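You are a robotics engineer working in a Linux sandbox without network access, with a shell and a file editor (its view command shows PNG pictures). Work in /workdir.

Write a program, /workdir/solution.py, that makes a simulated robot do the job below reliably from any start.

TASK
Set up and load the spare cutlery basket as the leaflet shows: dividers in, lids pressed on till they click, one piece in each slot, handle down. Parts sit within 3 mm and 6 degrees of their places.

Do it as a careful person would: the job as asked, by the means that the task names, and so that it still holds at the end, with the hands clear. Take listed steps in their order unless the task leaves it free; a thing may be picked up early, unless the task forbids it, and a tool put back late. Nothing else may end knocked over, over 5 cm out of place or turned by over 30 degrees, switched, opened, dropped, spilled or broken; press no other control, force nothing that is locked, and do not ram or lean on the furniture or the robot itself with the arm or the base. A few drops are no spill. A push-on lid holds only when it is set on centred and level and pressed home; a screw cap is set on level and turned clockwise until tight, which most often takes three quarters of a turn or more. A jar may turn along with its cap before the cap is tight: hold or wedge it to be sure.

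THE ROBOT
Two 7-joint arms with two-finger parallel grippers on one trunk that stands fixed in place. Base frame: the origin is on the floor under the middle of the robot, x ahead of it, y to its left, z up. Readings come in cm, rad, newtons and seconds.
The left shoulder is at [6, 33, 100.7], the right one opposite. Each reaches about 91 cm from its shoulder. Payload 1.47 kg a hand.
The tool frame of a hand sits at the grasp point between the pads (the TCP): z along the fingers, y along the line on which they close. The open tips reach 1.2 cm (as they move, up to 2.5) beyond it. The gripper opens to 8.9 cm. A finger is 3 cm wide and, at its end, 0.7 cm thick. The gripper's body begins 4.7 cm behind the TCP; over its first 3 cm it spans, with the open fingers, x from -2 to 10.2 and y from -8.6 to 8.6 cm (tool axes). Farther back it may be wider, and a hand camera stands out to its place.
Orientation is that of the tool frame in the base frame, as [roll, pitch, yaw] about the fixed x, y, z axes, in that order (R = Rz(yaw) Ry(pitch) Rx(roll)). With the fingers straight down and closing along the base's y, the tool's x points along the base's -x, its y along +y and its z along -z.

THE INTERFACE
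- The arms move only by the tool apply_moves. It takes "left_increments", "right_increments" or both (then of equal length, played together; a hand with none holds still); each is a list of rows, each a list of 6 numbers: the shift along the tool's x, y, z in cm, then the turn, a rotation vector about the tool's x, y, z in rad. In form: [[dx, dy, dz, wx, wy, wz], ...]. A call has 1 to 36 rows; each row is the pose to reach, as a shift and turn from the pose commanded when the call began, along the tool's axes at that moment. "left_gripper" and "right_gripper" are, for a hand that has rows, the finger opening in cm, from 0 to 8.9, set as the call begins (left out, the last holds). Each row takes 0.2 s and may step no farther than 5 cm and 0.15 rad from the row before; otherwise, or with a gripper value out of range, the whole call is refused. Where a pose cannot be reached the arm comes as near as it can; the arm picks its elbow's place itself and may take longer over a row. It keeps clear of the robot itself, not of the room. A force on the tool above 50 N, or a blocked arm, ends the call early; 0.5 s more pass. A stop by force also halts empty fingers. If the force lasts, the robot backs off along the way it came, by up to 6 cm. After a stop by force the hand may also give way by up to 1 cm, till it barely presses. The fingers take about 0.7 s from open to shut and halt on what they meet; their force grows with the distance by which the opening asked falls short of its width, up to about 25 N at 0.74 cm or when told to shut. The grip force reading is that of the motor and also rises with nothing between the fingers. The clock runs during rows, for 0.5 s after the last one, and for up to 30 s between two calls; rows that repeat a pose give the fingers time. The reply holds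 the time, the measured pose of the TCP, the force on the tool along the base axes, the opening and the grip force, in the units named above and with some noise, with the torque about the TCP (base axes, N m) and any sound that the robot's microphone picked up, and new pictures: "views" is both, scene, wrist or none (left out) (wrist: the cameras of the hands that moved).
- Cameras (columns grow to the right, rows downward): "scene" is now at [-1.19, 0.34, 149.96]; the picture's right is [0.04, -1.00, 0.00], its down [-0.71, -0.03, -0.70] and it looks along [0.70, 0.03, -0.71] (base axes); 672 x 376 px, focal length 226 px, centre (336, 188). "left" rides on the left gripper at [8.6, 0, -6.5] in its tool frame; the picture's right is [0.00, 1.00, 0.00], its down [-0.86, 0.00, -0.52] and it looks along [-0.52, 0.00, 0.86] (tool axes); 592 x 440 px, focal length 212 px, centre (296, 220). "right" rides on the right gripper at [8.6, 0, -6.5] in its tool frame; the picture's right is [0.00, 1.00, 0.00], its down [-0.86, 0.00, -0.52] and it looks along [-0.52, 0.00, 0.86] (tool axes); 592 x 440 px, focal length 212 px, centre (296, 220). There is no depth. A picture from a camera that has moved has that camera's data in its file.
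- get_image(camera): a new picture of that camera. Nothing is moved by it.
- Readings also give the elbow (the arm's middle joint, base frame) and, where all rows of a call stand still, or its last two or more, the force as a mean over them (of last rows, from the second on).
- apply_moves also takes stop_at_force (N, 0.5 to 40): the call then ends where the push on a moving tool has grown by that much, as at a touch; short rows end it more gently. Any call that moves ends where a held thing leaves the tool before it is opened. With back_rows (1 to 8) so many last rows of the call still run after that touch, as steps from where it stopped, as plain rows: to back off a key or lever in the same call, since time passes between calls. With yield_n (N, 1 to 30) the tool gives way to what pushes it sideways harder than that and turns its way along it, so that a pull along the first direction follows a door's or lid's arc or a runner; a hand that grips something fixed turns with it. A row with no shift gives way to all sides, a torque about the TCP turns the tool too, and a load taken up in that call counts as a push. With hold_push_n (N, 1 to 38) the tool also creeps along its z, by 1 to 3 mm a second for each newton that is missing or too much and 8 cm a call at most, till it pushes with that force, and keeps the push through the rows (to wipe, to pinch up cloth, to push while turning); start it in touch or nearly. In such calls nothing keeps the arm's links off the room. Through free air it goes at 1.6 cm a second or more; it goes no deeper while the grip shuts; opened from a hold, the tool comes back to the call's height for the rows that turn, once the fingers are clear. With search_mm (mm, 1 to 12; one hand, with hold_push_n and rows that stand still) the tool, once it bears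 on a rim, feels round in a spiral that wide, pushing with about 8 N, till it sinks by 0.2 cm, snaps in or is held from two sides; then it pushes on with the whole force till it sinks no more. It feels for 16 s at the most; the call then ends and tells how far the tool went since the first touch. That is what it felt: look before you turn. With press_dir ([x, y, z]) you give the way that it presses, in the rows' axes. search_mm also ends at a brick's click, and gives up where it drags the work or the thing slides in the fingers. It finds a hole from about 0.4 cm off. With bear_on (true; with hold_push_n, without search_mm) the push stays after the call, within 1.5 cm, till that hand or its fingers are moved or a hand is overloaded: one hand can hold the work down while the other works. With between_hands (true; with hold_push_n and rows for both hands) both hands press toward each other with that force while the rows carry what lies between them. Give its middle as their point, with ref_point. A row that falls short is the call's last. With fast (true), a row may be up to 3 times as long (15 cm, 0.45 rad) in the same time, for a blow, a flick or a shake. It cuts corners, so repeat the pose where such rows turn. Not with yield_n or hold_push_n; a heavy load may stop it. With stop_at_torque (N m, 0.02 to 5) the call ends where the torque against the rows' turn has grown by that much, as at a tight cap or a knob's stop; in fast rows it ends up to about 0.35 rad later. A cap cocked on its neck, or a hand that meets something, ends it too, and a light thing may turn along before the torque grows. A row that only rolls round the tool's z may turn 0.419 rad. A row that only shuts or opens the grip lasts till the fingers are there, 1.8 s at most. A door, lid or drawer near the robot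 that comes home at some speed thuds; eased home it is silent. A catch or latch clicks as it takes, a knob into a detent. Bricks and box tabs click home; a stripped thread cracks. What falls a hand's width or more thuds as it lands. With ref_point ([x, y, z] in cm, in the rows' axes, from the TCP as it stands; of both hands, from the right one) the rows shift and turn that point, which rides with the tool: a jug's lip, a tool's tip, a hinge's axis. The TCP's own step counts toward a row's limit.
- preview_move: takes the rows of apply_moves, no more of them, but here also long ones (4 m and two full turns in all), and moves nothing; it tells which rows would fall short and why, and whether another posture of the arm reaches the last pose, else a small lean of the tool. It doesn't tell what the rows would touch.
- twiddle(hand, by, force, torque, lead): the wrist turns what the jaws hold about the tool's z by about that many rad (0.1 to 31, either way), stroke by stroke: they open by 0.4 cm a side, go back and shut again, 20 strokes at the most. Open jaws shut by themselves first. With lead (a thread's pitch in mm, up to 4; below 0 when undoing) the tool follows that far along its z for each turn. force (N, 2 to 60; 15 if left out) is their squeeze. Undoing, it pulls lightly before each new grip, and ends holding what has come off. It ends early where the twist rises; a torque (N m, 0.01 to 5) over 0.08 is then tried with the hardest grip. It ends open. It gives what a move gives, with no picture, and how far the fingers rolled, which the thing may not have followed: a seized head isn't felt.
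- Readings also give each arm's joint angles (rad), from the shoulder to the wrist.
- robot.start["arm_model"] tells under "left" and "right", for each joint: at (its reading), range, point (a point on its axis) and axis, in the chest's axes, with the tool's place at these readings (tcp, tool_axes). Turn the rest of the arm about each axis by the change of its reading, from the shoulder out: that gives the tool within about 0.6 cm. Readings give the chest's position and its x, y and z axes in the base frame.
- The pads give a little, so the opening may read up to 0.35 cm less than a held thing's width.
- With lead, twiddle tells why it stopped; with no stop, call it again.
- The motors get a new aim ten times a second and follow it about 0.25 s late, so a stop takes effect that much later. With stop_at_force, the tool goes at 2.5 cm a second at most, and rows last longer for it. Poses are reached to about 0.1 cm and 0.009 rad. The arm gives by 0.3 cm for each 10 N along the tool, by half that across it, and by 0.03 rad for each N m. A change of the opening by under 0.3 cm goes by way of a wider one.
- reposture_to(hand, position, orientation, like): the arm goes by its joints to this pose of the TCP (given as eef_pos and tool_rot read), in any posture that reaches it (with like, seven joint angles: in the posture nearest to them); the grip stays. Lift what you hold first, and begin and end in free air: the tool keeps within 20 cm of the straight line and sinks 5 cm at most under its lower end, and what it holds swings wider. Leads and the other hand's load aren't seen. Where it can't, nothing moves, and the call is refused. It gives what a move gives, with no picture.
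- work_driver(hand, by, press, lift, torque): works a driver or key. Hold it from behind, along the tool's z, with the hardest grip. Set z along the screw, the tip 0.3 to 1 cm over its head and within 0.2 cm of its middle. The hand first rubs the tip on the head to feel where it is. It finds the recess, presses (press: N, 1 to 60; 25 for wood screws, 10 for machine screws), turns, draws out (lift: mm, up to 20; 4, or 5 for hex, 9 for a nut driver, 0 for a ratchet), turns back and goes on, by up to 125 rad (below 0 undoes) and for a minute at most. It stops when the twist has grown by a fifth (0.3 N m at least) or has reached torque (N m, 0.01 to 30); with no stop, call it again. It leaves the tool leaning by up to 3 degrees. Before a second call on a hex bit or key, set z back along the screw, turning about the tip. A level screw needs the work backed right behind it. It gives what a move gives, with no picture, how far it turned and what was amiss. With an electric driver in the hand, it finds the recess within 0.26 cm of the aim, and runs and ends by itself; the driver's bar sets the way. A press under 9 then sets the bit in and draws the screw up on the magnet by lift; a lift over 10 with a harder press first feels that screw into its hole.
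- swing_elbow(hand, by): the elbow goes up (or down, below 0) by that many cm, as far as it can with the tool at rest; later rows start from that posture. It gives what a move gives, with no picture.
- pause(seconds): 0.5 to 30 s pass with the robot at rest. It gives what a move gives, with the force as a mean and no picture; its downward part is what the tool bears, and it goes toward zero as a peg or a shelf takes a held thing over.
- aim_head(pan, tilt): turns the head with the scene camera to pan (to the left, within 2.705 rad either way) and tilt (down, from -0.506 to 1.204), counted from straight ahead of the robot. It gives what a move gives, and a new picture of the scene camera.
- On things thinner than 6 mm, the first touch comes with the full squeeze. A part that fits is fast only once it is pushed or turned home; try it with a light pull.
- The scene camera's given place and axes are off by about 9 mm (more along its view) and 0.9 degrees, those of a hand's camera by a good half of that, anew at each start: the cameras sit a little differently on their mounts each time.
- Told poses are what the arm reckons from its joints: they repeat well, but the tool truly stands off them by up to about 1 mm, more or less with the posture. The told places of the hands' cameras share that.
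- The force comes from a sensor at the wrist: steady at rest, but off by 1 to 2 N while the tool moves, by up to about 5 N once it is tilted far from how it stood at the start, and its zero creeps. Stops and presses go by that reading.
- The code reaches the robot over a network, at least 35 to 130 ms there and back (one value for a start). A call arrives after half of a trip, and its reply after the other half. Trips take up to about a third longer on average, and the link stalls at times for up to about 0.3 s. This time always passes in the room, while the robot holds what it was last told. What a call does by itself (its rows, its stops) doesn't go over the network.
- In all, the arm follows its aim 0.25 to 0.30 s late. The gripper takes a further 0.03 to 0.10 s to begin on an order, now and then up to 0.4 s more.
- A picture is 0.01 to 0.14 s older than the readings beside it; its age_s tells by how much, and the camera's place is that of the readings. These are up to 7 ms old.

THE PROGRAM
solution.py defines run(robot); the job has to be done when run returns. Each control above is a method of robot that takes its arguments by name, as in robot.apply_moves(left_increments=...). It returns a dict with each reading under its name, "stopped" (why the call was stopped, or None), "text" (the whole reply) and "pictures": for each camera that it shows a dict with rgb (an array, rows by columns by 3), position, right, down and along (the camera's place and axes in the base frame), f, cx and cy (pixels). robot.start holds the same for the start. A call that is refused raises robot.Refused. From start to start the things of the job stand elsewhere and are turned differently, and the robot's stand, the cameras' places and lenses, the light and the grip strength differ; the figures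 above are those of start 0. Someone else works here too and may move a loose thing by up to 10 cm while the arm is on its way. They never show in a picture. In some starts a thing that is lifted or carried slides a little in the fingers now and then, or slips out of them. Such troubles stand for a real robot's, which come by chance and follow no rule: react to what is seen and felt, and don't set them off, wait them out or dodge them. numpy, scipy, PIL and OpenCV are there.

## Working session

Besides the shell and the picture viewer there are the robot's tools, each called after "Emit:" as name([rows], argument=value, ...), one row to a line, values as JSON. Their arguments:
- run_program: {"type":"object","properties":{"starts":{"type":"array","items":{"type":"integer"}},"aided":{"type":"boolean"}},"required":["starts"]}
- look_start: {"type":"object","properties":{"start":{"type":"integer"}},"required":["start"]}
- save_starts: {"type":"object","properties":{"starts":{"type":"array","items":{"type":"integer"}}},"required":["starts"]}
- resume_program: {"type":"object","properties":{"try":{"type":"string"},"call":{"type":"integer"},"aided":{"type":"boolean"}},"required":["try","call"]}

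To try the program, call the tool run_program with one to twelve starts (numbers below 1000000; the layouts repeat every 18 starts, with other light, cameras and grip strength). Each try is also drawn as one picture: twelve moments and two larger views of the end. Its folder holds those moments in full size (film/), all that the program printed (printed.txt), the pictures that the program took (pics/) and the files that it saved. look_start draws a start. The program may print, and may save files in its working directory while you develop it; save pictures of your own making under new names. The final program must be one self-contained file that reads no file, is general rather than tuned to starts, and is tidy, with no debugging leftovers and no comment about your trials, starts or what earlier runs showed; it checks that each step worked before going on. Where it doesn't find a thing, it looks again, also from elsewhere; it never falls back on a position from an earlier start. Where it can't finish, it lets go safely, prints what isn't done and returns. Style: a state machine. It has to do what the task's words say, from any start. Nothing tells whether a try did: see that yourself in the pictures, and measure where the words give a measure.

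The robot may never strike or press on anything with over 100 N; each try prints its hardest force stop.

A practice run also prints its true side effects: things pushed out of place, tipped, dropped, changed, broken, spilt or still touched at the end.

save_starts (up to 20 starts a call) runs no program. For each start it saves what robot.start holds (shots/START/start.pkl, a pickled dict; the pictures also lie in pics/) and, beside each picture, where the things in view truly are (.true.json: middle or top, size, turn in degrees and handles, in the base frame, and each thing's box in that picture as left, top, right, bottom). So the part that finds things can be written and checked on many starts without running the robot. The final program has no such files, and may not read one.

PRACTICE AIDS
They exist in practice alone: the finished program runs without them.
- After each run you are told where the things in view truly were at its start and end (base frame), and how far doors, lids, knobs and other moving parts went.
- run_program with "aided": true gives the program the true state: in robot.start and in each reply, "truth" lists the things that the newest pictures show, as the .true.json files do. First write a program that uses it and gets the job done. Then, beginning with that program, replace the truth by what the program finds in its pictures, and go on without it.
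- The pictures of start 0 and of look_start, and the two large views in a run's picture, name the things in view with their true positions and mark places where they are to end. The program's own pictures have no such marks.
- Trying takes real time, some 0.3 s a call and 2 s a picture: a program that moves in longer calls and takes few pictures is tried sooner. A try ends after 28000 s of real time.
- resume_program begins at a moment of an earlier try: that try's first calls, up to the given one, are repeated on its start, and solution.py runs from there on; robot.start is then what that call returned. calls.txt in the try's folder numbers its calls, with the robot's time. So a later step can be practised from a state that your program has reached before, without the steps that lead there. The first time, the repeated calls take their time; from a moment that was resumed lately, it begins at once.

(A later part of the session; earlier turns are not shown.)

```bash
cd /workdir; cat src/c_vision.py
```

```text
# ---------------------------------------------------------------- seeing

# Weights of red, green and blue that bring a colour out against the brown mat and the wood.
TINTS = {"grey": (-0.5, 0, 1), "blue": (-0.5, 0, 0.5), "red": (0.45, -1, 0.55), "yellow": (-0.45, 1, -0.55),
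         "green": (-0.45, 1, -0.55), "orange": (0.5, 0, -0.5)}
# The middle and half width of a colour's hues (degrees), and its least saturation.
HUES = {"blue": (224, 26, 0.30), "red": (-3, 15, 0.28), "yellow": (54, 13, 0.52), "green": (122, 44, 0.20)}

# A part's pose, and the share of its edges in view that the picture bears out.
Fit = namedtuple("Fit", "pose share")


class View:
    """A picture of a hand camera, with the camera's and the tool's pose."""

    def __init__(self, picture, tool, opening, correction):
        axes = np.array([picture["right"], picture["down"], picture["along"]], float).T
        self.told = pose_of(picture["position"], Rotation.from_matrix(axes).as_matrix())
        self.camera, self.tool = self.told @ correction, tool
        self.focal, self.centre = picture["f"], np.array([picture["cx"], picture["cy"]]) - 0.5
        rgb = np.asarray(picture["rgb"], np.float32)
        self.rgb = cv2.GaussianBlur(rgb, (0, 0), 0.7)
        self.sharp = cv2.cvtColor(self.rgb, cv2.COLOR_RGB2YCrCb)
        self.hand = boxes_at(tool, [one for one in hand_boxes(opening) if one.pose[0, 3] < 2], 0.15)

    def project(self, points, camera=None):
        local = placed(inverse(self.camera if camera is None else camera), points)
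        return local[..., :2] / np.maximum(local[..., 2:], 0.01) * self.focal + self.centre

    def on_level(self, pixels, z):
        """Where the rays through some pixels meet the level z."""
        rays = np.c_[(pixels - self.centre) / self.focal, np.ones(len(pixels))] @ self.camera[:3, :3].T
        return self.camera[:3, 3] + rays * (z - self.camera[2, 3]) / np.minimum(rays[:, 2:], -1e-3)

    def shows(self, points, boxes=(), camera=None):
        """Which points are in the picture, with neither the hand nor these boxes before them."""
        camera = self.camera if camera is None else camera
        pixels = self.project(points, camera)
        inside = (pixels > 3).all(1) & (pixels < np.array(self.rgb.shape[1::-1]) - 4).all(1)
        return inside & ~hidden(camera[:3, 3], points, self.hand + list(boxes))

    def tint(self, name):
        return self.rgb @ np.array(TINTS[name], np.float32)

    def tint_at(self, name, points):
        return sample(self.tint(name), self.project(points)[None])[0]

    def coloured(self, name):
        """The pixels that have a handle's colour."""
        middle, width, least = HUES[name]
        red, green, blue = cv2.split(self.rgb)
        hue = np.degrees(np.arctan2(3 ** 0.5 * (green - blue), 2 * red - green - blue))
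        saturation = np.ptp(self.rgb, axis=2) / (self.rgb.max(2) + 10)
        amount = self.tint(name) * ((np.abs((hue - middle + 180) % 360 - 180) < width) & (saturation > least))
        return amount > np.maximum(0.35 * cv2.dilate(amount, np.ones((9, 9))), 11)


def sample(image, pixels):
    pixels = pixels.astype(np.float32)
    return cv2.remap(image, pixels[..., 0], pixels[..., 1], cv2.INTER_CUBIC, borderMode=cv2.BORDER_REPLICATE)


def drops_across(image, pixels, normals, reach):
    """Offsets along each normal, in quarter pixels, and by how much the image falls there."""
    offsets = np.arange(-reach - 0.5, reach + 0.51, 0.25)
    line = pixels[:, None] + offsets[:, None] * normals[:, None]
    sideways = (normals[:, ::-1] * (0.7, -0.7))[:, None]
    profile = (sample(image, line - sideways) + sample(image, line) + sample(image, line + sideways)) / 3
    return offsets[2:-2], profile[:, :-4] - profile[:, 4:]


def lock_on(image, pixels, normals, reach):
    """Offsets along the normals for the shift, turn and scale that best lay the edges on the image."""
    offsets, drops = drops_across(image, pixels, normals, 2 * reach)
    drops = np.clip(cv2.GaussianBlur(drops, (0, 0), sigmaX=3, sigmaY=0.01), -4, 12)
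    arms = pixels - pixels.mean(0)
    arms /= np.sqrt((arms ** 2).sum(1).mean())
    effects = np.c_[normals, (arms[:, ::-1] * (1, -1) * normals).sum(1), (arms * normals).sum(1)]
    best, size = np.zeros(4), reach
    for count in (2 * int(reach / 1.5) + 1, 7):
        wide, narrow = np.linspace(-size, size, count), np.linspace(-size, size, 7) * (0.4 if size > 2 else 1)
        tries = best + np.stack(np.meshgrid(wide, wide, narrow, narrow), -1).reshape(-1, 4)
        columns = np.clip(np.rint((tries @ effects.T - offsets[0]) * 4).astype(int), 0, len(offsets) - 1)
        scores = drops[np.arange(len(pixels)), columns].mean(1) - 0.02 * np.linalg.norm(tries, axis=1)
        best, size = tries[scores.argmax()], 1.5
    return effects @ best


def match_edges(view, camera, pose, kind, screens, reach):
    """Look for a part's edges in a picture: widely by its colour, or closely by sharp contrast.

    Gives the points found (part's frame), their pixels and normals, and how many were looked for.
    """
    edges = kind.edges(placed(inverse(pose), camera[:3, 3]))

    def seen(points):
        return view.project(placed(pose, points), camera)

    pixels = seen(edges.points)
    normals = unit(seen(edges.points + 0.01 * edges.along) - pixels)[:, ::-1] * (1, -1)
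    normals *= np.sign(((seen(edges.points + 0.01 * edges.out) - pixels) * normals).sum(1))[:, None]
    beside = placed(pose, edges.points + 0.08 * edges.out + (0, 0, 0.03))
    own = boxes_at(pose, kind.boxes) if kind.tint == "grey" else []
    usable = view.shows(beside, list(screens) + own, camera)
    wall = ((seen(edges.points - edges.wall[:, None] * (0, 0, 1)) - pixels) * normals).sum(1)
    if reach < 2:
        usable &= (wall < 0.4) | (wall > 2.5)
    points, pixels, normals = edges.points[usable], pixels[usable], normals[usable]
    if len(points) < 12:
        return points[:0], pixels[:0], normals[:0], len(edges.points)
    if reach < 2:
        offsets, drops = drops_across(view.sharp, pixels, normals, reach)
        strength, least = np.linalg.norm(drops, axis=2), 4.0
    else:
        tint = view.tint(kind.tint)
        pixels = pixels + normals * lock_on(tint, pixels, normals, reach)[:, None]
        offsets, strength = drops_across(tint, pixels, normals, 2.0)
        least = 2.5
    peak = strength[:, 1:-1].argmax(1) + 1
    before, top, after = (strength[np.arange(len(peak)), peak + step] for step in (-1, 0, 1))
    found = (top >= before) & (top >= after) & (top > least)
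    offset = offsets[peak] + 0.125 * (before - after) / np.minimum(before - 2 * top + after, -1e-6)
    return points[found], (pixels + normals * offset[:, None])[found], normals[found], len(points)


def fit_edges(views, arrange, kind, spread, screens, reach, start=0.0):
    """Find the numbers for which a part's edges lie on those in the pictures.

    arrange(view, numbers) gives the camera's and the part's pose; spread is how far each number may
    lie from zero.  Gives the numbers and, for each view, the share of the edge points that agree.
    """
    scaled = start / spread
    for radius in (reach, 3.0, 1.6, 1.3):
        matches = [match_edges(view, *arrange(view, scaled * spread), kind, screens, radius) for view in views]
        weight = 0.13 * np.sqrt(sum(len(match[0]) for match in matches) / len(views) + 1)

        def misses(values):
            gaps = []
            for view, (points, pixels, normals, _) in zip(views, matches):
                camera, pose = arrange(view, values * spread)
                gaps.append(((view.project(placed(pose, points), camera) - pixels) * normals).sum(1))
            return gaps

        def softened(values):
            gaps = np.concatenate(misses(values))
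            return np.r_[gaps / (1 + (gaps / 0.4) ** 2) ** 0.25, weight * values]

        scaled = least_squares(softened, scaled, max_nfev=25).x
    shares = [(np.abs(gaps) < 0.9).sum() / match[3] for gaps, match in zip(misses(scaled), matches)]
    return scaled * spread, shares


def in_radians(spread):
    return np.r_[spread[:3], np.radians(spread[3:])]


def refine(view, pose, kind, spread, screens=(), reach=8.0, pivot=np.eye(4)):
    """Fit a part's pose to a picture; spread is in cm and degrees, along the pivot's axes in the part."""
    def arrange(_, numbers):
        return view.camera, pose @ pivot @ nudge(numbers) @ inverse(pivot)

    numbers, shares = fit_edges([view], arrange, kind, in_radians(spread), screens, reach)
    return Fit(arrange(view, numbers)[1], shares[0])


def calibrate(views, basket):
    """How a camera truly sits on its mount, and the basket's pose, from several views of the rim."""
    def arrange(view, numbers):
        return view.told @ nudge(numbers), basket @ nudge(numbers[6:])

    spread = np.r_[in_radians((0.7, 0.7, 1.2, 1, 1, 1)), in_radians((0.7, 0.7, 0.02, 0.01, 0.01, 1))]
    numbers, shares = np.zeros(12), [0.0]
    for count in range(1, len(views) + 1):
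        numbers, shares = fit_edges(views[:count], arrange, BASKET, spread, (), 18.0 if count == 1 else 10.0, numbers)
    return nudge(numbers), Fit(arrange(views[0], numbers)[1], min(shares))


def scan(view, kind, centre, size, headings):
    """Where a grey part's pattern lies in a stretch of the table, as (likeness, pose), best first."""
    cell = 0.15 if kind is DIVIDER else 0.25
    xs, ys = (middle + np.arange(-half, half, cell) for middle, half in zip(centre, size))
    points = np.stack([*np.meshgrid(xs, ys, indexing="ij"), np.full((len(xs), len(ys)), MAT_Z + kind.top)], -1)
    coarse = points[::3, ::3]
    open_to_view = view.shows(coarse.reshape(-1, 3)).reshape(coarse.shape[:2]).astype(np.float32)
    mask = cv2.resize(open_to_view, points.shape[1::-1], interpolation=cv2.INTER_NEAREST)
    image = sample(view.tint("grey"), view.project(points)) * mask
    across, along = np.meshgrid(*[np.arange(-15, 15.01, cell)] * 2)
    best, best_heading = np.full(image.shape, -1.0), np.zeros(image.shape)

    def summed(picture, kernel):
        return cv2.filter2D(picture, -1, kernel, borderType=cv2.BORDER_CONSTANT)

    for degrees in headings:
        cos, sin = np.cos(np.radians(degrees)), np.sin(np.radians(degrees))
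        signs = kind.pattern(cos * along + sin * across, cos * across - sin * along)
        border = int(min(np.argwhere(signs).min(), len(signs) - 1 - np.argwhere(signs).max()))
        signs = signs[border:len(signs) - border, border:len(signs) - border]
        means, spreads, cover = [], 0.0, 1.0
        for kernel in ((signs > 0), (signs < 0)):
            kernel = (kernel / kernel.sum()).astype(np.float32)
            seen = np.maximum(summed(mask, kernel), 1e-3)
            means.append(summed(image, kernel) / seen)
            spreads = spreads + np.maximum(summed(image ** 2, kernel) / seen - means[-1] ** 2, 0)
            cover = np.minimum(cover, seen)
        contrast = means[0] - means[1]
        likeness = np.where(cover > 0.6, contrast / np.sqrt(contrast ** 2 + 2 * spreads + 100), -1)
        best_heading[likeness > best] = degrees
        best = np.maximum(best, likeness)
    peaks = np.argwhere((best > 0.4) & (best == cv2.dilate(best, np.ones((int(3 / cell) + 1,) * 2))))
    found = [(best[i, j], shift(xs[i], ys[j], MAT_Z) @ turn("z", best_heading[i, j])) for i, j in peaks]
    return sorted(found, key=lambda one: -one[0])


def find_basket(view, centre):
    """The basket's pose, with y toward its orange handle, or None."""
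    for likeness, pose in scan(view, BASKET, centre, (30, 45), range(-88, 92, 4))[:3]:
        fit = refine(view, pose, BASKET, (1, 1, 0.7, 1, 1, 3))
        if likeness > 0.55 and fit.share > 0.6:
            both = [levelled(fit.pose, MAT_Z) @ turn("z", way) for way in (0, 180)]
            handle = [(x, y, 6.9) for x in (-1.5, 0, 1.5) for y in np.arange(13.4, 15.3, 0.3)]
            return max(both, key=lambda one: np.percentile(view.tint_at("orange", placed(one, handle)), 80))
    return None


def find_handles(view, piece):
    """Rough poses of the pieces of one kind that lie on the table, by the colour of their handles."""
    z = MAT_Z + piece.on_rails
    count, labels = cv2.connectedComponents(view.coloured(piece.tint).astype(np.uint8))
    poses = []
    for label in 1 + np.flatnonzero(np.bincount(labels.ravel(), minlength=count)[1:] > 60):
        points = view.on_level(np.argwhere(labels == label)[:, ::-1].astype(float), z)[:, :2]
        along, across = np.linalg.eigh(np.cov(points.T))[1].T[::-1]
        (start, end), (left, right) = (np.percentile(points @ axis, (0.5, 99.5)) for axis in (along, across))
        if 0.8 < (end - start) / piece.handle < 1.2 and 0.7 < right - left < 2.6:
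            middle = along * (start + end) / 2 + across * (left + right) / 2
            poses.append(shift(*middle, z) @ turn("z", np.degrees(np.arctan2(along[1], along[0])))
                         @ shift(-piece.handle / 2))
    return poses


def head_likeness(view, piece, pose):
    """How much greyer the place of the head is than the table just beside it."""
    def greyness(across):
        lengths = np.linspace(piece.handle + 0.4, piece.head_at, 16)
        points = placed(pose, [(x, side * across, 0) for x in lengths for side in (1, -1)])
        red, _, blue = sample(view.rgb, view.project(points)[None])[0].T
        return np.where(view.shows(points), (blue - red) / (blue + red + 20), np.nan)

    gain = greyness(0.12) - greyness(piece.head.width / 2 + 0.5)
    return np.nanmedian(gain) if np.isfinite(gain).sum() > 8 else 0.04


def is_grey(view, kind, pose):
    """Whether the top face of a divider or lid at this pose looks grey."""
    face = placed(pose, [(x, 0, kind.top) for x in (-4.5, -2.2, -1.2, 1.2, 2.2, 4.5)])
    red, _, blue = np.median(sample(view.rgb, view.project(face)[None])[0], axis=0)
    return 0.85 * red < blue < 1.45 * red + 10


def find_parts(view, kind, centre, size, basket, expected=None):
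    """The poses of the loose parts of one kind in a stretch of the table, the surest first.

    Only a close look, at a part that is expected there, tells its height and how it tilts.
    """
    screens, fits, free = boxes_at(basket, BASKET.body), [], 0.1 if expected is None else 1.0
    if kind in PIECES:
        for pose in find_handles(view, kind):
            fit = refine(view, pose, kind, (1, 1, 0.6 * free, 2 * free, 3 * free, 5), screens, 5.0,
                         shift(kind.handle / 2))
            both = (fit.pose, fit.pose @ shift(kind.handle) @ turn("z", 180))
            fits.append(Fit(max(both, key=lambda one: head_likeness(view, kind, one)), fit.share))
    else:
        step, spread = (6, (1, 1, 0.5, 3, 3, 6)) if kind is LID else (3, (1, 1, 0.05, 0.1, 0.3, 3))
        guesses = [pose for likeness, pose in scan(view, kind, centre, size, range(0, 180, step))[:12] if likeness > 0.75]
        for pose in guesses + ([] if expected is None else [expected]):
            if clearance(placed(pose, [(0, 0, 1)]), screens) > 2.5 and is_grey(view, kind, pose):
                fits.append(refine(view, pose, kind, spread, screens, 4.0))
    poses, least = [], 0.3 if kind in PIECES else 0.85 if kind is DIVIDER and expected is None else 0.6
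    for pose, share in sorted(fits, key=lambda fit: -fit.share):
        middle = placed(pose, [kind.boxes[0].pose[:3, 3]])
        taken = [one for other in poses for one in boxes_at(other, kind.boxes)]
        if share > least and (np.abs(middle[0, :2] - centre) < size).all() and clearance(middle, screens + taken) > 0.5:
            poses.append(pose)
    return poses
```

```bash
cd /workdir; cat src/d_arm.py src/e_bench.py
```

```text
# ---------------------------------------------------------------- moving

class Trouble(Exception):
    """A step did not go as planned."""


class Part:
    """One part: its kind, and its pose on the table or, while it is held, in the tool frame."""

    def __init__(self, kind, pose):
        self.kind, self.pose = kind, pose

    def boxes(self, frame=np.eye(4), margin=0.0):
        return boxes_at(frame @ self.pose, self.kind.boxes, margin)


class Linkage:
    """An arm's joints: where they put the tool, and which angles suit a pose best."""

    # The easy range of each joint, the strain per radian beyond it, and the strain per radian within.
    EASY = np.array([(-1.4, -0.9, -1.0, 1.15, -1.5, -0.9, -2.5), (1.4, 1.3, 1.0, 2.7, 1.5, 1.8, 2.5)])
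    BEYOND = np.array((1.0, 1.0, 1.0, 3.3, 1.0, 2.0, 3.0))
    WITHIN = np.array((0.05, 0.05, 0.45, 0.0, 0.3, 0.05, 0.1))
    SEEDS = np.array([(0, 0.3, 0, 1.7, swivel, bend, roll) for swivel, bend in ((0, 1), (1.3, 0.6), (-1.3, 0.6))
                      for roll in (-2, 0, 2)], float)

    def __init__(self, model, chest):
        self.rest, self.limits = np.array(model["at"]), np.array(model["range"]).T + ((0.12,), (-0.12,))
        self.limits[0, 3] = 0.7
        self.points = placed(chest, model["point"])
        self.axes = unit(np.array(model["axis"])) @ chest[:3, :3].T
        self.tool = chest @ pose_of(model["tcp"], np.transpose(model["tool_axes"]))

    def forward(self, angles):
        """For each row of angles: the tool's pose, and each joint's point and axis."""
        frames, points, axes = np.tile(np.eye(4), (len(angles), 1, 1)), [], []
        for point, axis, change in zip(self.points, self.axes, (angles - self.rest).T):
            points.append(frames[:, :3, :3] @ point + frames[:, :3, 3])
            axes.append(frames[:, :3, :3] @ axis)
            joint = np.tile(np.eye(4), (len(angles), 1, 1))
            joint[:, :3, :3] = Rotation.from_rotvec(change[:, None] * axis).as_matrix()
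            joint[:, :3, 3] = point - joint[:, :3, :3] @ point
            frames = frames @ joint
        return frames @ self.tool, np.stack(points, 1), np.stack(axes, 1)

    def solve(self, goals, angles, ease=(3.0,) * 22):
        """From these angles on, reach each goal, easing the joints on the way; gives angles and strains."""
        for weight in (*ease, *[0.003] * 8):
            tools, points, axes = self.forward(angles)
            twist = Rotation.from_matrix(goals[:, :3, :3] @ tools[:, :3, :3].transpose(0, 2, 1)).as_rotvec()
            miss = np.c_[goals[:, :3, 3] - tools[:, :3, 3], 20 * twist]
            effect = np.concatenate([np.cross(axes, tools[:, None, :3, 3] - points), 20 * axes], 2)
            beyond = angles - np.clip(angles, *self.EASY)
            slope = self.BEYOND ** 2 * beyond + self.WITHIN ** 2 * angles
            stiffness = weight * (self.BEYOND ** 2 * (beyond != 0) + self.WITHIN ** 2) + 1
            step = np.linalg.solve(effect @ effect.transpose(0, 2, 1) + stiffness[:, None] * np.eye(7),
                                   effect @ miss[..., None] - weight * slope[..., None])[..., 0]
            angles = np.clip(angles + step / np.maximum(np.abs(step).max(1, keepdims=True) / 0.4, 1), *self.limits)
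        strains = ((self.BEYOND * beyond) ** 2 + (self.WITHIN * angles) ** 2).sum(1)
        return angles, np.where(np.linalg.norm(miss, axis=1) < 0.15, strains, np.inf)

    def postures(self, goals):
        """For each goal, the angles and strains of the postures that the seeds lead to."""
        angles, strains = self.solve(np.repeat(goals, len(self.SEEDS), 0), np.tile(self.SEEDS, (len(goals), 1)))
        return angles.reshape(len(goals), -1, 7), strains.reshape(len(goals), -1)

    def strains(self, goals):
        """How hard each goal is to reach: about 0 if easy, over 2 if awkward, infinite if out of reach."""
        return self.postures(goals)[1].min(1)


class Link:
    """The robot's controls, and the newest readings."""

    def __init__(self, robot):
        self.robot, self.readings = robot, dict(robot.start)

    def call(self, control, **arguments):
        try:
            reply = getattr(self.robot, control)(**arguments)
        except self.robot.Refused as refusal:
            raise Trouble(f"{control} was refused: {refusal}") from None
        self.readings.update(reply)
        return reply


class Arm:
    """One arm, with its camera and what it holds."""

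    # How far to rise before a swing, to sink after it, and to draw back toward the robot for it.
    DETOURS = ((0, 0, 0), (0, 5, 0), (5, 0, 0), (5, 5, 0), (10, 0, 0), (10, 5, 0), (5, 10, 0), (10, 10, 0), (10, 5, 6),
               (10, 10, 6), (16, 5, 0), (16, 10, 0), (16, 10, 10), (22, 10, 0), (22, 18, 0), (22, 18, 10))

    def __init__(self, link, side):
        readings = link.readings
        self.link, self.side, self.sign = link, side, 1 if side == "left" else -1
        self.linkage = Linkage(readings["arm_model"][side],
                               pose_of(readings["chest position"], np.transpose(readings["chest axes"])))
        self.correction, self.load, self.heard = np.eye(4), None, ""
        self.scatter = np.zeros(3)

    def reading(self, name):
        return np.array(self.link.readings[f"{self.side}_{name}"], float)

    @property
    def pose(self):
        return pose_of(self.reading("eef_pos"), Rotation.from_euler("xyz", self.reading("tool_rot")).as_matrix())

    @property
    def opening(self):
        return float(self.reading("gripper_width"))

    @property
    def aim(self):
        """The pose last commanded, from which rows count: the tool stands a little off it."""
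        return shift(*-self.scatter) @ self.pose

    def boxes(self):
        """The hand and what it holds, in the tool frame."""
        return hand_boxes(self.opening) + (self.load.boxes() if self.load else [])

    def holding_at(self, pose):
        """The tool's pose that brings the load to this pose."""
        return pose @ inverse(self.load.pose)

    def look(self):
        picture = self.link.call("get_image", camera=self.side)["pictures"][self.side]
        return View(picture, self.pose, self.opening, self.correction)

    def order(self, control, goal, **arguments):
        """Give an order that moves the arm to a goal; tells whether a force stopped it."""
        reply = self.link.call(control, **arguments)
        miss = self.pose[:3, 3] - goal[:3, 3]
        self.scatter = 0.65 * miss * (np.linalg.norm(miss) < 0.2)
        self.heard += reply["text"]
        if self.load and ("left the tool" in reply["text"] or self.opening < 0.15):
            self.load = None
            raise Trouble("the part slipped out of the fingers")
        if "left the tool" in reply["text"]:
            raise Trouble("the move ended early")
        if "out of reach" in reply["text"]:
            raise Trouble(f"the {self.side} arm fell short")
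        if reply["stopped"] and "stop_at_force" not in arguments:
            raise Trouble(f"the {self.side} arm was stopped: {reply['stopped']}")
        return bool(reply["stopped"])

    def move(self, *legs, grip=None, limit=None):
        """Go straight to each (pose, cm per row) in turn; tells whether a touch of limit N ended it."""
        waypoints = [self.aim]
        for goal, pace in legs:
            start, step = waypoints[-1], step_between(waypoints[-1], goal)
            count = int(np.ceil(max(np.linalg.norm(step[:3]) / pace, np.linalg.norm(step[3:]) / 0.1) - 1e-3))
            waypoints += [start @ nudge(step * (index + 1) / count) for index in range(count)]
        waypoints = waypoints[1:] + waypoints[-1:]
        options = {"stop_at_force": limit} if limit else {}
        if grip is not None:
            options[f"{self.side}_gripper"] = grip
        for first in range(0, len(waypoints), 36):
            rows = waypoints[first:first + 36]
            options[f"{self.side}_increments"] = [step_between(self.aim, pose).tolist() for pose in rows]
            if self.order("apply_moves", rows[-1], **options):
                return True
        return False

    def open(self, opening):
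        self.load = None
        if abs(self.opening - opening) > 0.3:
            self.move(grip=opening)

    def close(self, load, width):
        """Shut the fingers on a part of this width."""
        self.move(grip=0.0)
        if not max(width - 0.4, 0.2) < self.opening < width + 0.3:
            raise Trouble(f"the fingers did not get hold of the {load.kind.name}")
        self.load = load

    def travel(self, goal, obstacles):
        """Swing by the joints to a pose, with straight moves before and after as far as need be."""
        starts = np.array([shift(-back, 0, rise) @ self.pose for rise, _, back in self.DETOURS])
        ends = np.array([shift(-back / 2, 0, fall) @ goal for _, fall, back in self.DETOURS])
        now = np.tile(self.reading("joint angles"), (len(starts), 1))
        firsts, first_strains = self.linkage.solve(starts, now, ease=(0.003,) * 6)
        choices, strains = self.linkage.postures(np.array([goal]))
        choice = np.argmin(strains[0] + 0.12 * np.abs(choices[0] - now[0]).max(1))
        lasts, last_strains = self.linkage.solve(ends, np.tile(choices[0, choice], (len(ends), 1)), ease=(3.0,) * 4)
        points = skin(self.boxes(), 1.5)

        def room(tools):
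            return clearance(np.vstack([placed(tool, points) for tool in tools]), obstacles)

        for index, (rise, fall, back) in enumerate(self.DETOURS):
            if np.isinf(last_strains[index]) or (rise and np.isinf(first_strains[index])):
                continue
            swing = self.linkage.forward(np.linspace(firsts[index], lasts[index], 24))[0]
            needed = min(3.0, room(swing[:1]) - 0.2, room(swing[-1:]) - 0.2)
            if needed < 1.0 or room(swing) < needed:
                continue
            if rise:
                self.move((raised(self.pose, rise - back / 2), 3.5), (starts[index], 3.5))
            self.order("reposture_to", ends[index], hand=self.side, position=ends[index][:3, 3].tolist(),
                       orientation=Rotation.from_matrix(goal[:3, :3]).as_euler("xyz").tolist(),
                       like=lasts[index].tolist())
            if fall:
                self.move((raised(goal, fall - back / 4), 3.0), (goal, 3.0))
            return
        raise Trouble(f"the {self.side} arm found no free way")


# ---------------------------------------------------------------- what is known of the table

TABLE = box((25, 130), (-90, 90), (MAT_Z - 10, MAT_Z))
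# The room that the leaflet may take up, in the frame of the basket as first found.
LEAFLET = box((10.5, 45), (-35, 35), (0, 27))


def camera_at(place, way, lean):
    """The tool's pose that puts its camera at a place, toward the heading way and leaning that way."""
    return shift(*place) @ turn("z", way) @ hand_over(0, 0, lean, depth=0) @ shift(-8.6, 0, 6.5)


def middle_of(part):
    return placed(part.pose, part.kind.boxes[0].pose[:3, 3])


def settled(pose):
    """A part's measured pose, taken as level unless it clearly tilts."""
    return pose if pose[2, 2] < np.cos(np.radians(3.5)) else levelled(pose, pose[2, 3])


class Bench:
    """The basket, the parts that are in it and those that are loose, as last seen."""

    def __init__(self):
        self.basket = self.home = self.front = None
        self.loose, self.holders, self.fitted = [], [], []

    def obstacles(self, but=None):
        """Everything on the table but one loose part."""
        if self.basket is None:
            return [box((25, 130), (-90, 90), (MAT_Z, MAT_Z + 12))]
        boxes = self.holders + boxes_at(self.home, [LEAFLET]) + boxes_at(self.basket, BASKET.body)
        boxes += [one for part in self.fitted for one in part.boxes(self.basket)]
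        return boxes + [one for part in self.loose if part is not but for one in part.boxes()]

    def note_loose(self, parts):
        """Take these for the loose parts; the first ones seen also tell where the stands and rails are."""
        self.loose = sorted(parts, key=lambda part: -part.pose[1, 3])
        if self.front is None:
            self.holders = [one for part in parts for one in boxes_at(settled(part.pose), part.kind.holder)]
            dividers = [part.pose[:3, 3] for part in parts if part.kind is DIVIDER]
            self.front = shift(*np.median(dividers or [placed(self.basket, (-16, 0, 0))], axis=0))

    def standing(self, frame):
        """The boxes of the cutlery that stands in the basket."""
        return [one for part in self.fitted if part.kind in PIECES for one in part.boxes(frame)]

    def sight_basket(self, view, screens=()):
        """The basket's pose as this picture shows it."""
        assembly = Assembly([part.pose for part in self.fitted if part.kind is LID])
        screens = list(screens) + self.standing(self.basket)
        fit = refine(view, self.basket, assembly, (0.5, 0.5, 0.15, 0.3, 0.3, 2), screens, 10.0, shift(z=BASKET.top))
        if fit.share < 0.5:
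            raise Trouble("the basket is not where it was")
        self.basket = levelled(fit.pose @ shift(z=BASKET.top), MAT_Z)
        return levelled(fit.pose @ shift(z=BASKET.top), fit.pose[2, 3])


def crowding(points, obstacles, wanted):
    """A cost for points that come nearer to something than wanted; infinite where they touch."""
    room = clearance(points, obstacles)
    return 3 * max(1 - room / wanted, 0) if room > 0 else np.inf


def reach_costs(arm, tools, rise):
    """The arm's strain at each tool pose and that much above it, whichever is more."""
    goals = np.array([(tool, raised(tool, rise)) for tool in tools])
    return arm.linkage.strains(goals.reshape(-1, 4, 4)).reshape(-1, 2).max(1)


def grip_costs(arm, pose, grips):
    """How well the arm can hold a part at this pose with each grip."""
    return reach_costs(arm, [pose @ grip.tool for grip in grips], 10) + [grip.dislike for grip in grips]


def cheapest(options, costs, aim):
    if not np.isfinite(costs).any():
        raise Trouble(f"there is no way to {aim}")
    return options[int(np.argmin(costs))]
```

```bash
cd /workdir; cat src/f_job.py
```

```text
# ---------------------------------------------------------------- the job

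class State(Enum):
    FIND_BASKET = auto()
    CALIBRATE = auto()
    SEARCH = auto()
    CHOOSE = auto()
    PICK = auto()
    RELAY = auto()
    INSERT_DIVIDER = auto()
    SET_LID = auto()
    PRESS_LID = auto()
    HAND_OVER = auto()
    INSERT_PIECE = auto()
    RECOVER = auto()
    FINISH = auto()
    DONE = auto()


# Which arm takes which loose part, by which end and grip, and whether only to pass it to the other arm.
Plan = namedtuple("Plan", "arm part flip grip relay")

MOST_TROUBLES = 5


class Job:
    """The state machine.  Each state has a method of its name, which gives the next state."""

    def __init__(self, robot):
        link = Link(robot)
        self.arms = [Arm(link, "left"), Arm(link, "right")]
        self.bench, self.todo = Bench(), list(STEPS)
        self.parked, self.calibrated = [], []
        self.plan = self.arm = None
        self.troubles = self.searches = 0

    def run(self, state=State.FIND_BASKET):
        while state is not State.DONE:
            try:
                state = getattr(self, state.name.lower())()
            except Trouble as trouble:
                print(f"{self.todo[0].label if self.todo else 'at the end'}: {trouble}")
                self.troubles += 1
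                state = State.RECOVER

    # ------------------------------------------------------------ helpers

    @property
    def step(self):
        return self.todo[0]

    def other(self, arm):
        return self.arms[arm is self.arms[0]]

    def go(self, arm, goal):
        """Bring one hand to a pose, with the other out of the way unless it offers a part."""
        other = self.other(arm)
        if not other.load:
            self.park(other)
        self.parked = [side for side in self.parked if side != arm.side]
        arm.travel(goal, [TABLE] + self.bench.obstacles() + boxes_at(other.pose, other.boxes()))

    def park(self, arm):
        if arm.side not in self.parked:
            other = self.other(arm)
            arm.travel(camera_at((40, 40 * arm.sign, MAT_Z + 39), -40 * arm.sign, 15),
                       [TABLE] + self.bench.obstacles() + boxes_at(other.pose, other.boxes()))
            self.parked.append(arm.side)

    def look_from(self, place):
        """A picture straight down from a place, by the hand that gets there best."""
        arms = [arm for arm in self.arms if arm.load] or self.arms
        options = [(arm, camera_at(place, way, 31)) for arm in arms for way in (0, -35 * arm.sign)]
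        costs = [arm.linkage.strains(np.array([tool]))[0] + 0.02 * abs(place[1] - 33 * arm.sign)
                 + 0.01 * abs(heading(tool)) for arm, tool in options]
        arm, tool = cheapest(options, costs, "look there")
        if not arm.load:
            arm.open(0.0)
        self.go(arm, tool)
        return arm.look()

    def sight_load(self, arm, view, spread, screens=(), reach=10.0, shape=None):
        """Measure how the load sits in the fingers; it may have slid, most of all about their pads."""
        kind, pose = arm.load.kind, arm.pose @ arm.load.pose
        pads = shift(*placed(inverse(arm.load.pose), (0, 0, 1.5)))
        fit = refine(view, pose, shape or kind, spread, screens, reach, pads)
        if fit.share < 0.35:
            raise Trouble(f"the {kind.name} does not sit in the fingers as it should")
        arm.load.pose = inverse(arm.pose) @ fit.pose

    def step_done(self, pose):
        self.bench.fitted.append(Part(self.todo.pop(0).kind, pose))
        self.troubles = self.searches = 0
        return State.CHOOSE

    # ------------------------------------------------------------ finding

    def find_basket(self):
        middle = np.array((68, -4)) if self.bench.basket is None else self.bench.basket[:2, 3]
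        for x, y in middle + ((0, 0), (0, 24), (0, -24), (10, 0), (-10, 0)):
            basket = find_basket(self.look_from((x - 14, y, MAT_Z + 40)), (x, y))
            if basket is not None:
                self.bench.basket = basket
                self.bench.home = basket if self.bench.home is None else self.bench.home
                return self.use_load() if self.arm and self.arm.load else State.CALIBRATE
        raise Trouble("the basket is nowhere to be seen")

    def calibrate(self):
        """Each hand looks at the basket's rim from several sides, to learn how its camera sits."""
        for arm in sorted(self.arms, key=lambda arm: arm.side in self.parked):
            if arm.side in self.calibrated:
                continue
            side = arm.sign
            tools = [camera_at(placed(self.bench.basket, (x, y * side, BASKET.top + z)), way * side, lean)
                     for x, y, z, way, lean in ((-5, 2, 20, 0, 31), (-10, 10, 20, -90, 45),
                                                (-18, 4, 13, -170, -35), (-11, 13, 17, 90, -10))]
            arm.open(0.0)
            views = []
            for tool, strain in zip(tools, arm.linkage.strains(np.array(tools))):
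                if np.isfinite(strain):
                    self.go(arm, tool)
                    views.append(arm.look())
            arm.correction, fit = calibrate(views, self.bench.basket)
            if len(views) < 2 or fit.share < 0.5:
                raise Trouble(f"the {arm.side} camera's pictures of the basket do not agree")
            self.bench.basket = levelled(fit.pose, MAT_Z)
            self.calibrated.append(arm.side)
        return State.SEARCH

    def search(self):
        """Look the table over for loose parts, each time from other places."""
        x, z, y = ((-21, 32, 33), (-12, 38, 26), (-26, 27, 38))[self.searches % 3]
        self.searches += 1
        kinds, parts = {step.kind for step in self.todo}, []
        stretches = [(y, 33), (0, 0), (-y, -33)]
        for camera_y, middle_y in stretches[::-1] if "left" in self.parked else stretches:
            view = self.look_from(placed(self.bench.home, (x, camera_y, z)))
            centre, size = placed(self.bench.home, (-8, middle_y, 0))[:2], (24, 26 if middle_y else 16)
            for kind in kinds:
                for pose in find_parts(view, kind, centre, size, self.bench.basket):
                    part = Part(kind, pose)
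                    if clearance([middle_of(part)], [one for known in parts for one in known.boxes()]) > 0.6:
                        parts.append(part)
        self.bench.note_loose(parts)
        return State.CHOOSE

    # ------------------------------------------------------------ taking a part

    def choose(self):
        """Settle the part, arm and grip for the next step."""
        if not self.todo:
            return State.FINISH
        kind, place = self.step.kind, self.bench.basket @ self.step.place
        parts = [part for part in self.bench.loose if part.kind is kind]
        if not parts and self.searches < 3:
            return State.SEARCH
        if not parts:
            raise Trouble(f"no loose {kind.name} is to be seen")
        plans, costs = [], []
        for rank, part in enumerate(parts):
            grips, obstacles = kind.grips(part.pose), self.bench.obstacles(but=part)
            last_grips = kind.head_grips() if kind in PIECES else grips
            for arm in self.arms:
                own, others = (grip_costs(one, place, last_grips) for one in (arm, self.other(arm)))
                direct, relayed = (others.min(), own.min()) if kind in PIECES else (own, others.min())
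                for flip in (0,) if kind in PIECES else (0, 180):
                    pose = settled(part.pose) @ turn("z", flip)
                    taking = grip_costs(arm, pose, grips) + rank + [
                        crowding(placed(pose @ grip.tool, skin(hand_boxes(kind.opening))), obstacles, 0.6)
                        for grip in grips]
                    for relay, finishing in ((False, direct), (True, relayed + 3)):
                        plans += [Plan(arm, part, flip, grip, relay) for grip in range(len(grips))]
                        costs += list(taking + finishing)
            if min(costs) < rank + 4.5:
                break
        self.plan = cheapest(plans, costs, f"take a {kind.name}")
        self.arm = self.plan.arm
        return State.PICK

    def pick(self):
        """Look at the part again from just above, then take it."""
        arm, part, flip, grip, _ = self.plan
        kind, planned = part.kind, settled(part.pose) @ turn("z", flip)
        arm.open(kind.opening)
        self.go(arm, raised(planned @ kind.grips(planned)[grip].tool, 9))
        centre = middle_of(part)
        seen = [Part(kind, pose)
                for pose in find_parts(arm.look(), kind, centre[:2], (9, 9), self.bench.basket, planned)]
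        near = [one for one in seen if np.linalg.norm(middle_of(one) - centre) < 2]
        if not near:
            raise Trouble(f"the {kind.name} is not where it was")
        ends = [settled(near[0].pose) @ turn("z", way) for way in ((0,) if kind in PIECES else (0, 180))]
        part.pose = min(ends, key=lambda pose: apart(pose, planned)[1])
        if apart(part.pose, planned)[1] > 15:
            return State.CHOOSE
        tool = part.pose @ kind.grips(part.pose)[grip].tool
        arm.move((raised(tool, 3), 3))
        if arm.move((raised(tool, 0.6), 0.5), (tool, 0.2), limit=4):
            if arm.pose[2, 3] > tool[2, 3] + 0.4:
                raise Trouble(f"the fingers met something above the {kind.name}")
            arm.move((raised(arm.pose, 0.08), 1))
        tool = raised(tool, arm.pose[2, 3] - tool[2, 3])
        arm.close(Part(kind, inverse(tool) @ part.pose), kind.width)
        self.bench.loose.remove(part)
        arm.move((raised(tool, 2), 1), (raised(tool, 6), 2.5))
        return self.use_load()

    def use_load(self):
        """The state that goes on with the part in the hand."""
        if self.arm is not self.plan.arm:
            return State.INSERT_PIECE
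        if self.plan.relay:
            return State.RELAY
        return {DIVIDER: State.INSERT_DIVIDER, LID: State.SET_LID}.get(self.step.kind, State.HAND_OVER)

    def relay(self):
        self.lay_down(self.arm, self.other(self.arm))
        return State.CHOOSE

    def lay_down(self, arm, taker):
        """Set the load on a free spot before the basket, where the taker can pick it up."""
        kind, obstacles = arm.load.kind, self.bench.obstacles()
        if kind in PIECES:
            lying, ways = shift(-kind.length / 2, 0, kind.half_thickness), (90, -90)
        else:
            lying, ways = np.eye(4), (0, 60, -60)
        spots = [levelled(self.bench.front @ shift(x, y), MAT_Z) @ turn("z", way) @ lying
                 for x in (0, -2.5) for y in range(-24, 25, 6) for way in ways]
        points = skin(hand_boxes(arm.opening + 1.4) + arm.load.boxes())
        costs = np.array([crowding(placed(arm.holding_at(spot), points), obstacles, 1.0) for spot in spots])
        costs += reach_costs(arm, [arm.holding_at(spot) for spot in spots], 6)
        for index in np.flatnonzero(np.isfinite(costs)):
            costs[index] += grip_costs(taker, spots[index], kind.grips(spots[index])).min()
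            costs[index] += 0.02 * np.linalg.norm(spots[index][:2, 3] - arm.pose[:2, 3])
        spot = cheapest(spots, costs, f"lay the {kind.name} down")
        tool = arm.holding_at(spot)
        self.go(arm, raised(tool, 6))
        fingers = placed(tool, skin(hand_boxes(arm.opening)))[:, 2].min()
        tool = raised(tool, max(MAT_Z - fingers, 0))
        arm.move((raised(tool, 1.5), 2.5))
        arm.move((raised(tool, 0.6), 0.5), (raised(tool, -1), 0.15), limit=3)
        arm.open(arm.opening + 1.4)
        self.bench.loose.insert(0, Part(kind, spot))
        arm.move((raised(tool, 8), 3))

    # ------------------------------------------------------------ dividers and lids

    def insert_divider(self):
        arm, place = self.arm, self.step.place
        mouth = BASKET.top - BASKET.floor
        before = raised(arm.holding_at(self.bench.basket @ place @ shift(-13)), mouth + 2)
        self.go(arm, before)
        for aside in ((0, 0), (0.12, 0), (-0.12, 0), (0, 0.12), (0, -0.12)):
            self.sight_load(arm, arm.look(), (0.4, 0.15, 0.1, 0.1, 0.3, 0.5))
            arm.move((raised(arm.holding_at(self.bench.basket @ place), mouth + 2), 3))
            basket = self.bench.sight_basket(arm.look(), arm.load.boxes(arm.pose, 0.15))
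            seat = arm.holding_at(basket @ shift(*aside) @ place)
            arm.move((raised(seat, mouth + 0.5), 1))
            if not arm.move((raised(seat, mouth - 1.2), 0.15), limit=4):
                break
            arm.move((raised(seat, mouth + 2), 1), (before, 3))
        else:
            raise Trouble("the divider does not go into its grooves")
        arm.move((raised(seat, 0.6), 0.5), (raised(seat, -0.4), 0.15), limit=6)
        if arm.pose[2, 3] > seat[2, 3] + 0.4:
            raise Trouble("the divider sticks half way")
        arm.open(DIVIDER.opening)
        arm.move((raised(seat, 8), 3))
        view = arm.look()
        goal = self.bench.sight_basket(view) @ place
        fit = refine(view, goal, DIVIDER, (0.1, 0.3, 0.3, 0.1, 2, 2), reach=4.0, pivot=shift(z=DIVIDER.top))
        if fit.share < 0.4 or apart(fit.pose, goal)[0] > 0.5:
            raise Trouble("the divider is not seen in its grooves")
        return self.step_done(place)

    def set_lid(self):
        arm, place = self.arm, self.step.place
        self.go(arm, raised(arm.holding_at(self.bench.basket @ place), 3))
        for _ in range(3):
            view = arm.look()
            self.sight_load(arm, view, (0.4, 0.2, 0.3, 1, 5, 1))
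            seat = arm.holding_at(self.bench.sight_basket(view, arm.load.boxes(arm.pose, 0.15)) @ place)
            distance, angle = apart(arm.pose, raised(seat, 3))
            if distance < 0.6 and angle < 2.5:
                break
            arm.move((raised(seat, 3), 1))
        arm.heard = ""
        arm.move((raised(seat, 1.1), 1))
        arm.move((raised(seat, -0.3), 0.1), limit=5)
        arm.open(LID.opening)
        arm.move((raised(seat, 7), 3))
        return State.PRESS_LID

    def sight_lid(self, arm):
        """The basket's pose, and that of the lid of this step in the basket's frame."""
        view, place = arm.look(), self.step.place
        basket = self.bench.sight_basket(view, boxes_at(self.bench.basket @ place, LID.boxes, 0.2))
        fit = refine(view, basket @ place, LID, (0.4, 0.4, 0.4, 3, 3, 3))
        if fit.share < 0.5:
            raise Trouble("the lid is not seen on the basket")
        return basket, inverse(basket) @ fit.pose

    def press_lid(self):
        """Press on the lid's middle, beside the slot, till it clicks."""
        arm, place = self.arm, self.step.place
        basket, lid = self.sight_lid(arm)
        if np.linalg.norm((lid - place)[:2, 3]) > 0.35:
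            raise Trouble("the lid lies off its place")
        presses = [Grip(hand_over(1.5 * np.cos(np.radians(lean)), LID.top + corner_drop(lean), lean), dislike)
                   for lean, dislike in ((20, 0.0), (30, 0.2), (42, 0.6))]
        tool = basket @ place @ cheapest(presses, grip_costs(arm, basket @ place, presses), "press the lid").tool
        arm.move((raised(tool, 4), 3), grip=2.6)
        for force in (20, 30):
            arm.move((raised(tool, 0.9), 2))
            arm.move((raised(tool, -1.5), 0.12), limit=force)
            if "snap" in arm.heard or "click" in arm.heard:
                break
        else:
            raise Trouble("the lid did not click")
        arm.move((raised(tool, 7) @ shift(-5), 3))
        lid = self.sight_lid(arm)[1]
        if apart(lid, place)[0] > 0.35:
            raise Trouble("the lid is not home")
        return self.step_done(shift(*lid[:2, 3], BASKET.top))

    # ------------------------------------------------------------ cutlery

    def hand_over(self):
        """One hand offers the piece level over the mat, and the other takes it by the head."""
        giver, taker = self.arm, self.other(self.arm)
        kind, obstacles = giver.load.kind, [TABLE] + self.bench.obstacles()
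        opening, grips = kind.head.width + 1.2, kind.head_grips()
        hand = skin(hand_boxes(opening))
        giving = boxes_at(inverse(giver.load.pose), hand_boxes(kind.opening))
        costs = grip_costs(taker, self.bench.basket @ self.step.place, grips)
        costs += [crowding(placed(grip.tool, hand), giving, 1.5) for grip in grips]
        grip = cheapest(grips, costs, "take the piece over").tool
        offers = [levelled(self.bench.front @ shift(0, y), MAT_Z + 7) @ turn("z", way * taker.sign) @ shift(-9)
                  for y in range(-12, 13, 6) for way in (90, 110)]
        points = np.vstack([placed(grip, hand), skin(giving)])
        costs = reach_costs(giver, [giver.holding_at(offer) for offer in offers], 5)
        costs += reach_costs(taker, [offer @ grip for offer in offers], 8)
        costs += [crowding(placed(offer, points), obstacles, 2.5) + 0.01 * abs(abs(heading(offer)) - 90)
                  for offer in offers]
        offer = cheapest(offers, costs, "offer the piece")
        self.go(giver, giver.holding_at(offer))
        taker.open(opening)
        self.go(taker, offer @ grip @ shift(z=-5.5))
        hands = [one for arm in self.arms for one in boxes_at(arm.pose, hand_boxes(arm.opening), 0.15)]
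        self.sight_load(giver, giver.look(), (0.4, 0.2, 0.1, 0.5, 1, 0.7), hands)
        self.sight_load(giver, taker.look(), (0.15, 0.2, 0.1, 0.3, 3, 0.3), hands, 14.0, kind.head)
        piece = giver.pose @ giver.load.pose
        tool = piece @ grip
        taker.move((tool @ shift(z=-3.5), 2))
        if taker.move((tool, 0.5), limit=4):
            raise Trouble("the fingers met the piece's head")
        taker.close(Part(kind, inverse(grip)), kind.head.width)
        giver.open(kind.opening)
        giver.move((raised(giver.pose, 6) @ shift(z=-1), 2.5))
        self.arm = taker
        return State.INSERT_PIECE

    def insert_piece(self):
        """Stand the piece in its slot.  If its end meets the lid instead, that tells how low it hangs."""
        arm, kind, place = self.arm, self.step.kind, self.step.place
        lid_place = next(part.pose for part in self.bench.fitted
                         if part.kind is LID and abs(part.pose[1, 3] - place[1, 3]) < 1)
        slot = shift(place[0, 3], 0, BASKET.floor - BASKET.top) @ turn("y", -90)
        mouth = BASKET.top + LID.top - BASKET.floor

        def over(x, height):
            return arm.holding_at(self.bench.basket @ lid_place @ shift(x - place[0, 3], 0, mouth + height) @ slot)

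        self.go(arm, over(-10.5, 3.5))
        view = arm.look()
        self.sight_load(arm, view, (0.01, 0.1, 0.12, 2, 4, 2), reach=14.0)
        self.bench.sight_basket(view, arm.load.boxes(arm.pose, 0.15))
        arm.move((over(LID.slots[-1], 3.3), 2.5), (over(place[0, 3], 1.6), 1.5))
        basket = self.bench.basket
        for attempt, aside in enumerate(((0, 0), (0, 0), (0.1, 0), (-0.1, 0), (0, 0.1), (0, -0.1), (0.2, 0), (-0.2, 0))):
            view = arm.look()
            self.sight_load(arm, view, (0.01, 0.05, 0.05, 1, 1.5, 1), reach=6.0)
            lid = refine(view, basket @ lid_place, LID, (0.15, 0.15, 0.01, 0.01, 0.01, 0.5),
                         arm.load.boxes(arm.pose, 0.15) + self.bench.standing(basket), 5.0)
            if lid.share < 0.4:
                raise Trouble("the slot is not where it was")
            seat = arm.holding_at(lid.pose @ shift(*aside) @ slot)
            if attempt:
                arm.move((raised(arm.pose, 0.5), 0.5), (raised(seat, mouth + 0.6), 0.5))
            if not arm.move((raised(seat, mouth + 0.6), 0.25), (raised(seat, mouth - 1.0), 0.12), limit=3):
                break
            arm.load.pose = arm.load.pose @ shift(seat[2, 3] + mouth - arm.pose[2, 3])
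        else:
            raise Trouble("the handle does not go into its slot")
        opening = kind.head.width + 1.0
        hand, standing = skin(hand_boxes(opening), 0.4), self.bench.standing(basket)
        height = next((height for height in np.arange(0.2, 4, 0.25)
                       if clearance(placed(raised(seat, height), hand), standing) > 0.4), 4.0)
        arm.move((raised(seat, height), 0.5), limit=5)
        if arm.pose[2, 3] > seat[2, 3] + height + 2:
            raise Trouble("the handle sticks in its slot")
        arm.open(opening)
        arm.move((arm.pose @ shift(z=-4), 2), (raised(arm.pose @ shift(z=-6), 2), 2.5))
        view = arm.look()
        piece = self.bench.sight_basket(view) @ lid_place @ slot
        face = [(x, y, kind.half_thickness) for x in mouth + np.array((0.5, 0.75, 1.0)) for y in (-0.3, 0, 0.3)]
        if np.median(view.tint_at(kind.tint, placed(piece, face))) < 8:
            raise Trouble("the piece is not seen in its slot")
        return self.step_done(lid_place @ slot)

    # ------------------------------------------------------------ trouble, and the end

    def recover(self):
        """Get the hands clear, then take stock of the table anew."""
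        if self.troubles > MOST_TROUBLES:
            return State.FINISH
        for arm in self.arms:
            if arm.side not in self.parked:
                self.back_off(arm)
        self.searches = 0
        return State.FIND_BASKET

    def back_off(self, arm):
        """Rise straight up till the hand and its load are clear of the table and the lids."""
        lowest = placed(arm.pose, skin(arm.boxes()))[:, 2].min()
        rise = MAT_Z + BASKET.top + 4 - lowest
        if not arm.load and arm.opening < 1.5 and rise > 0:
            arm.open(2.4)
        if rise > 0:
            arm.move((raised(arm.pose, rise), 2))

    def finish(self):
        undone = [step.label for step in self.todo]
        print("Not done: " + ", ".join(undone) if undone else "The basket is set up and loaded.")
        for arm in self.arms:
            try:
                if arm.load:
                    self.lay_down(arm, arm)
                self.park(arm)
            except Trouble as trouble:
                print(f"The {arm.side} hand stays where it is: {trouble}")
        return State.DONE


def run(robot):
    Job(robot).run()
```

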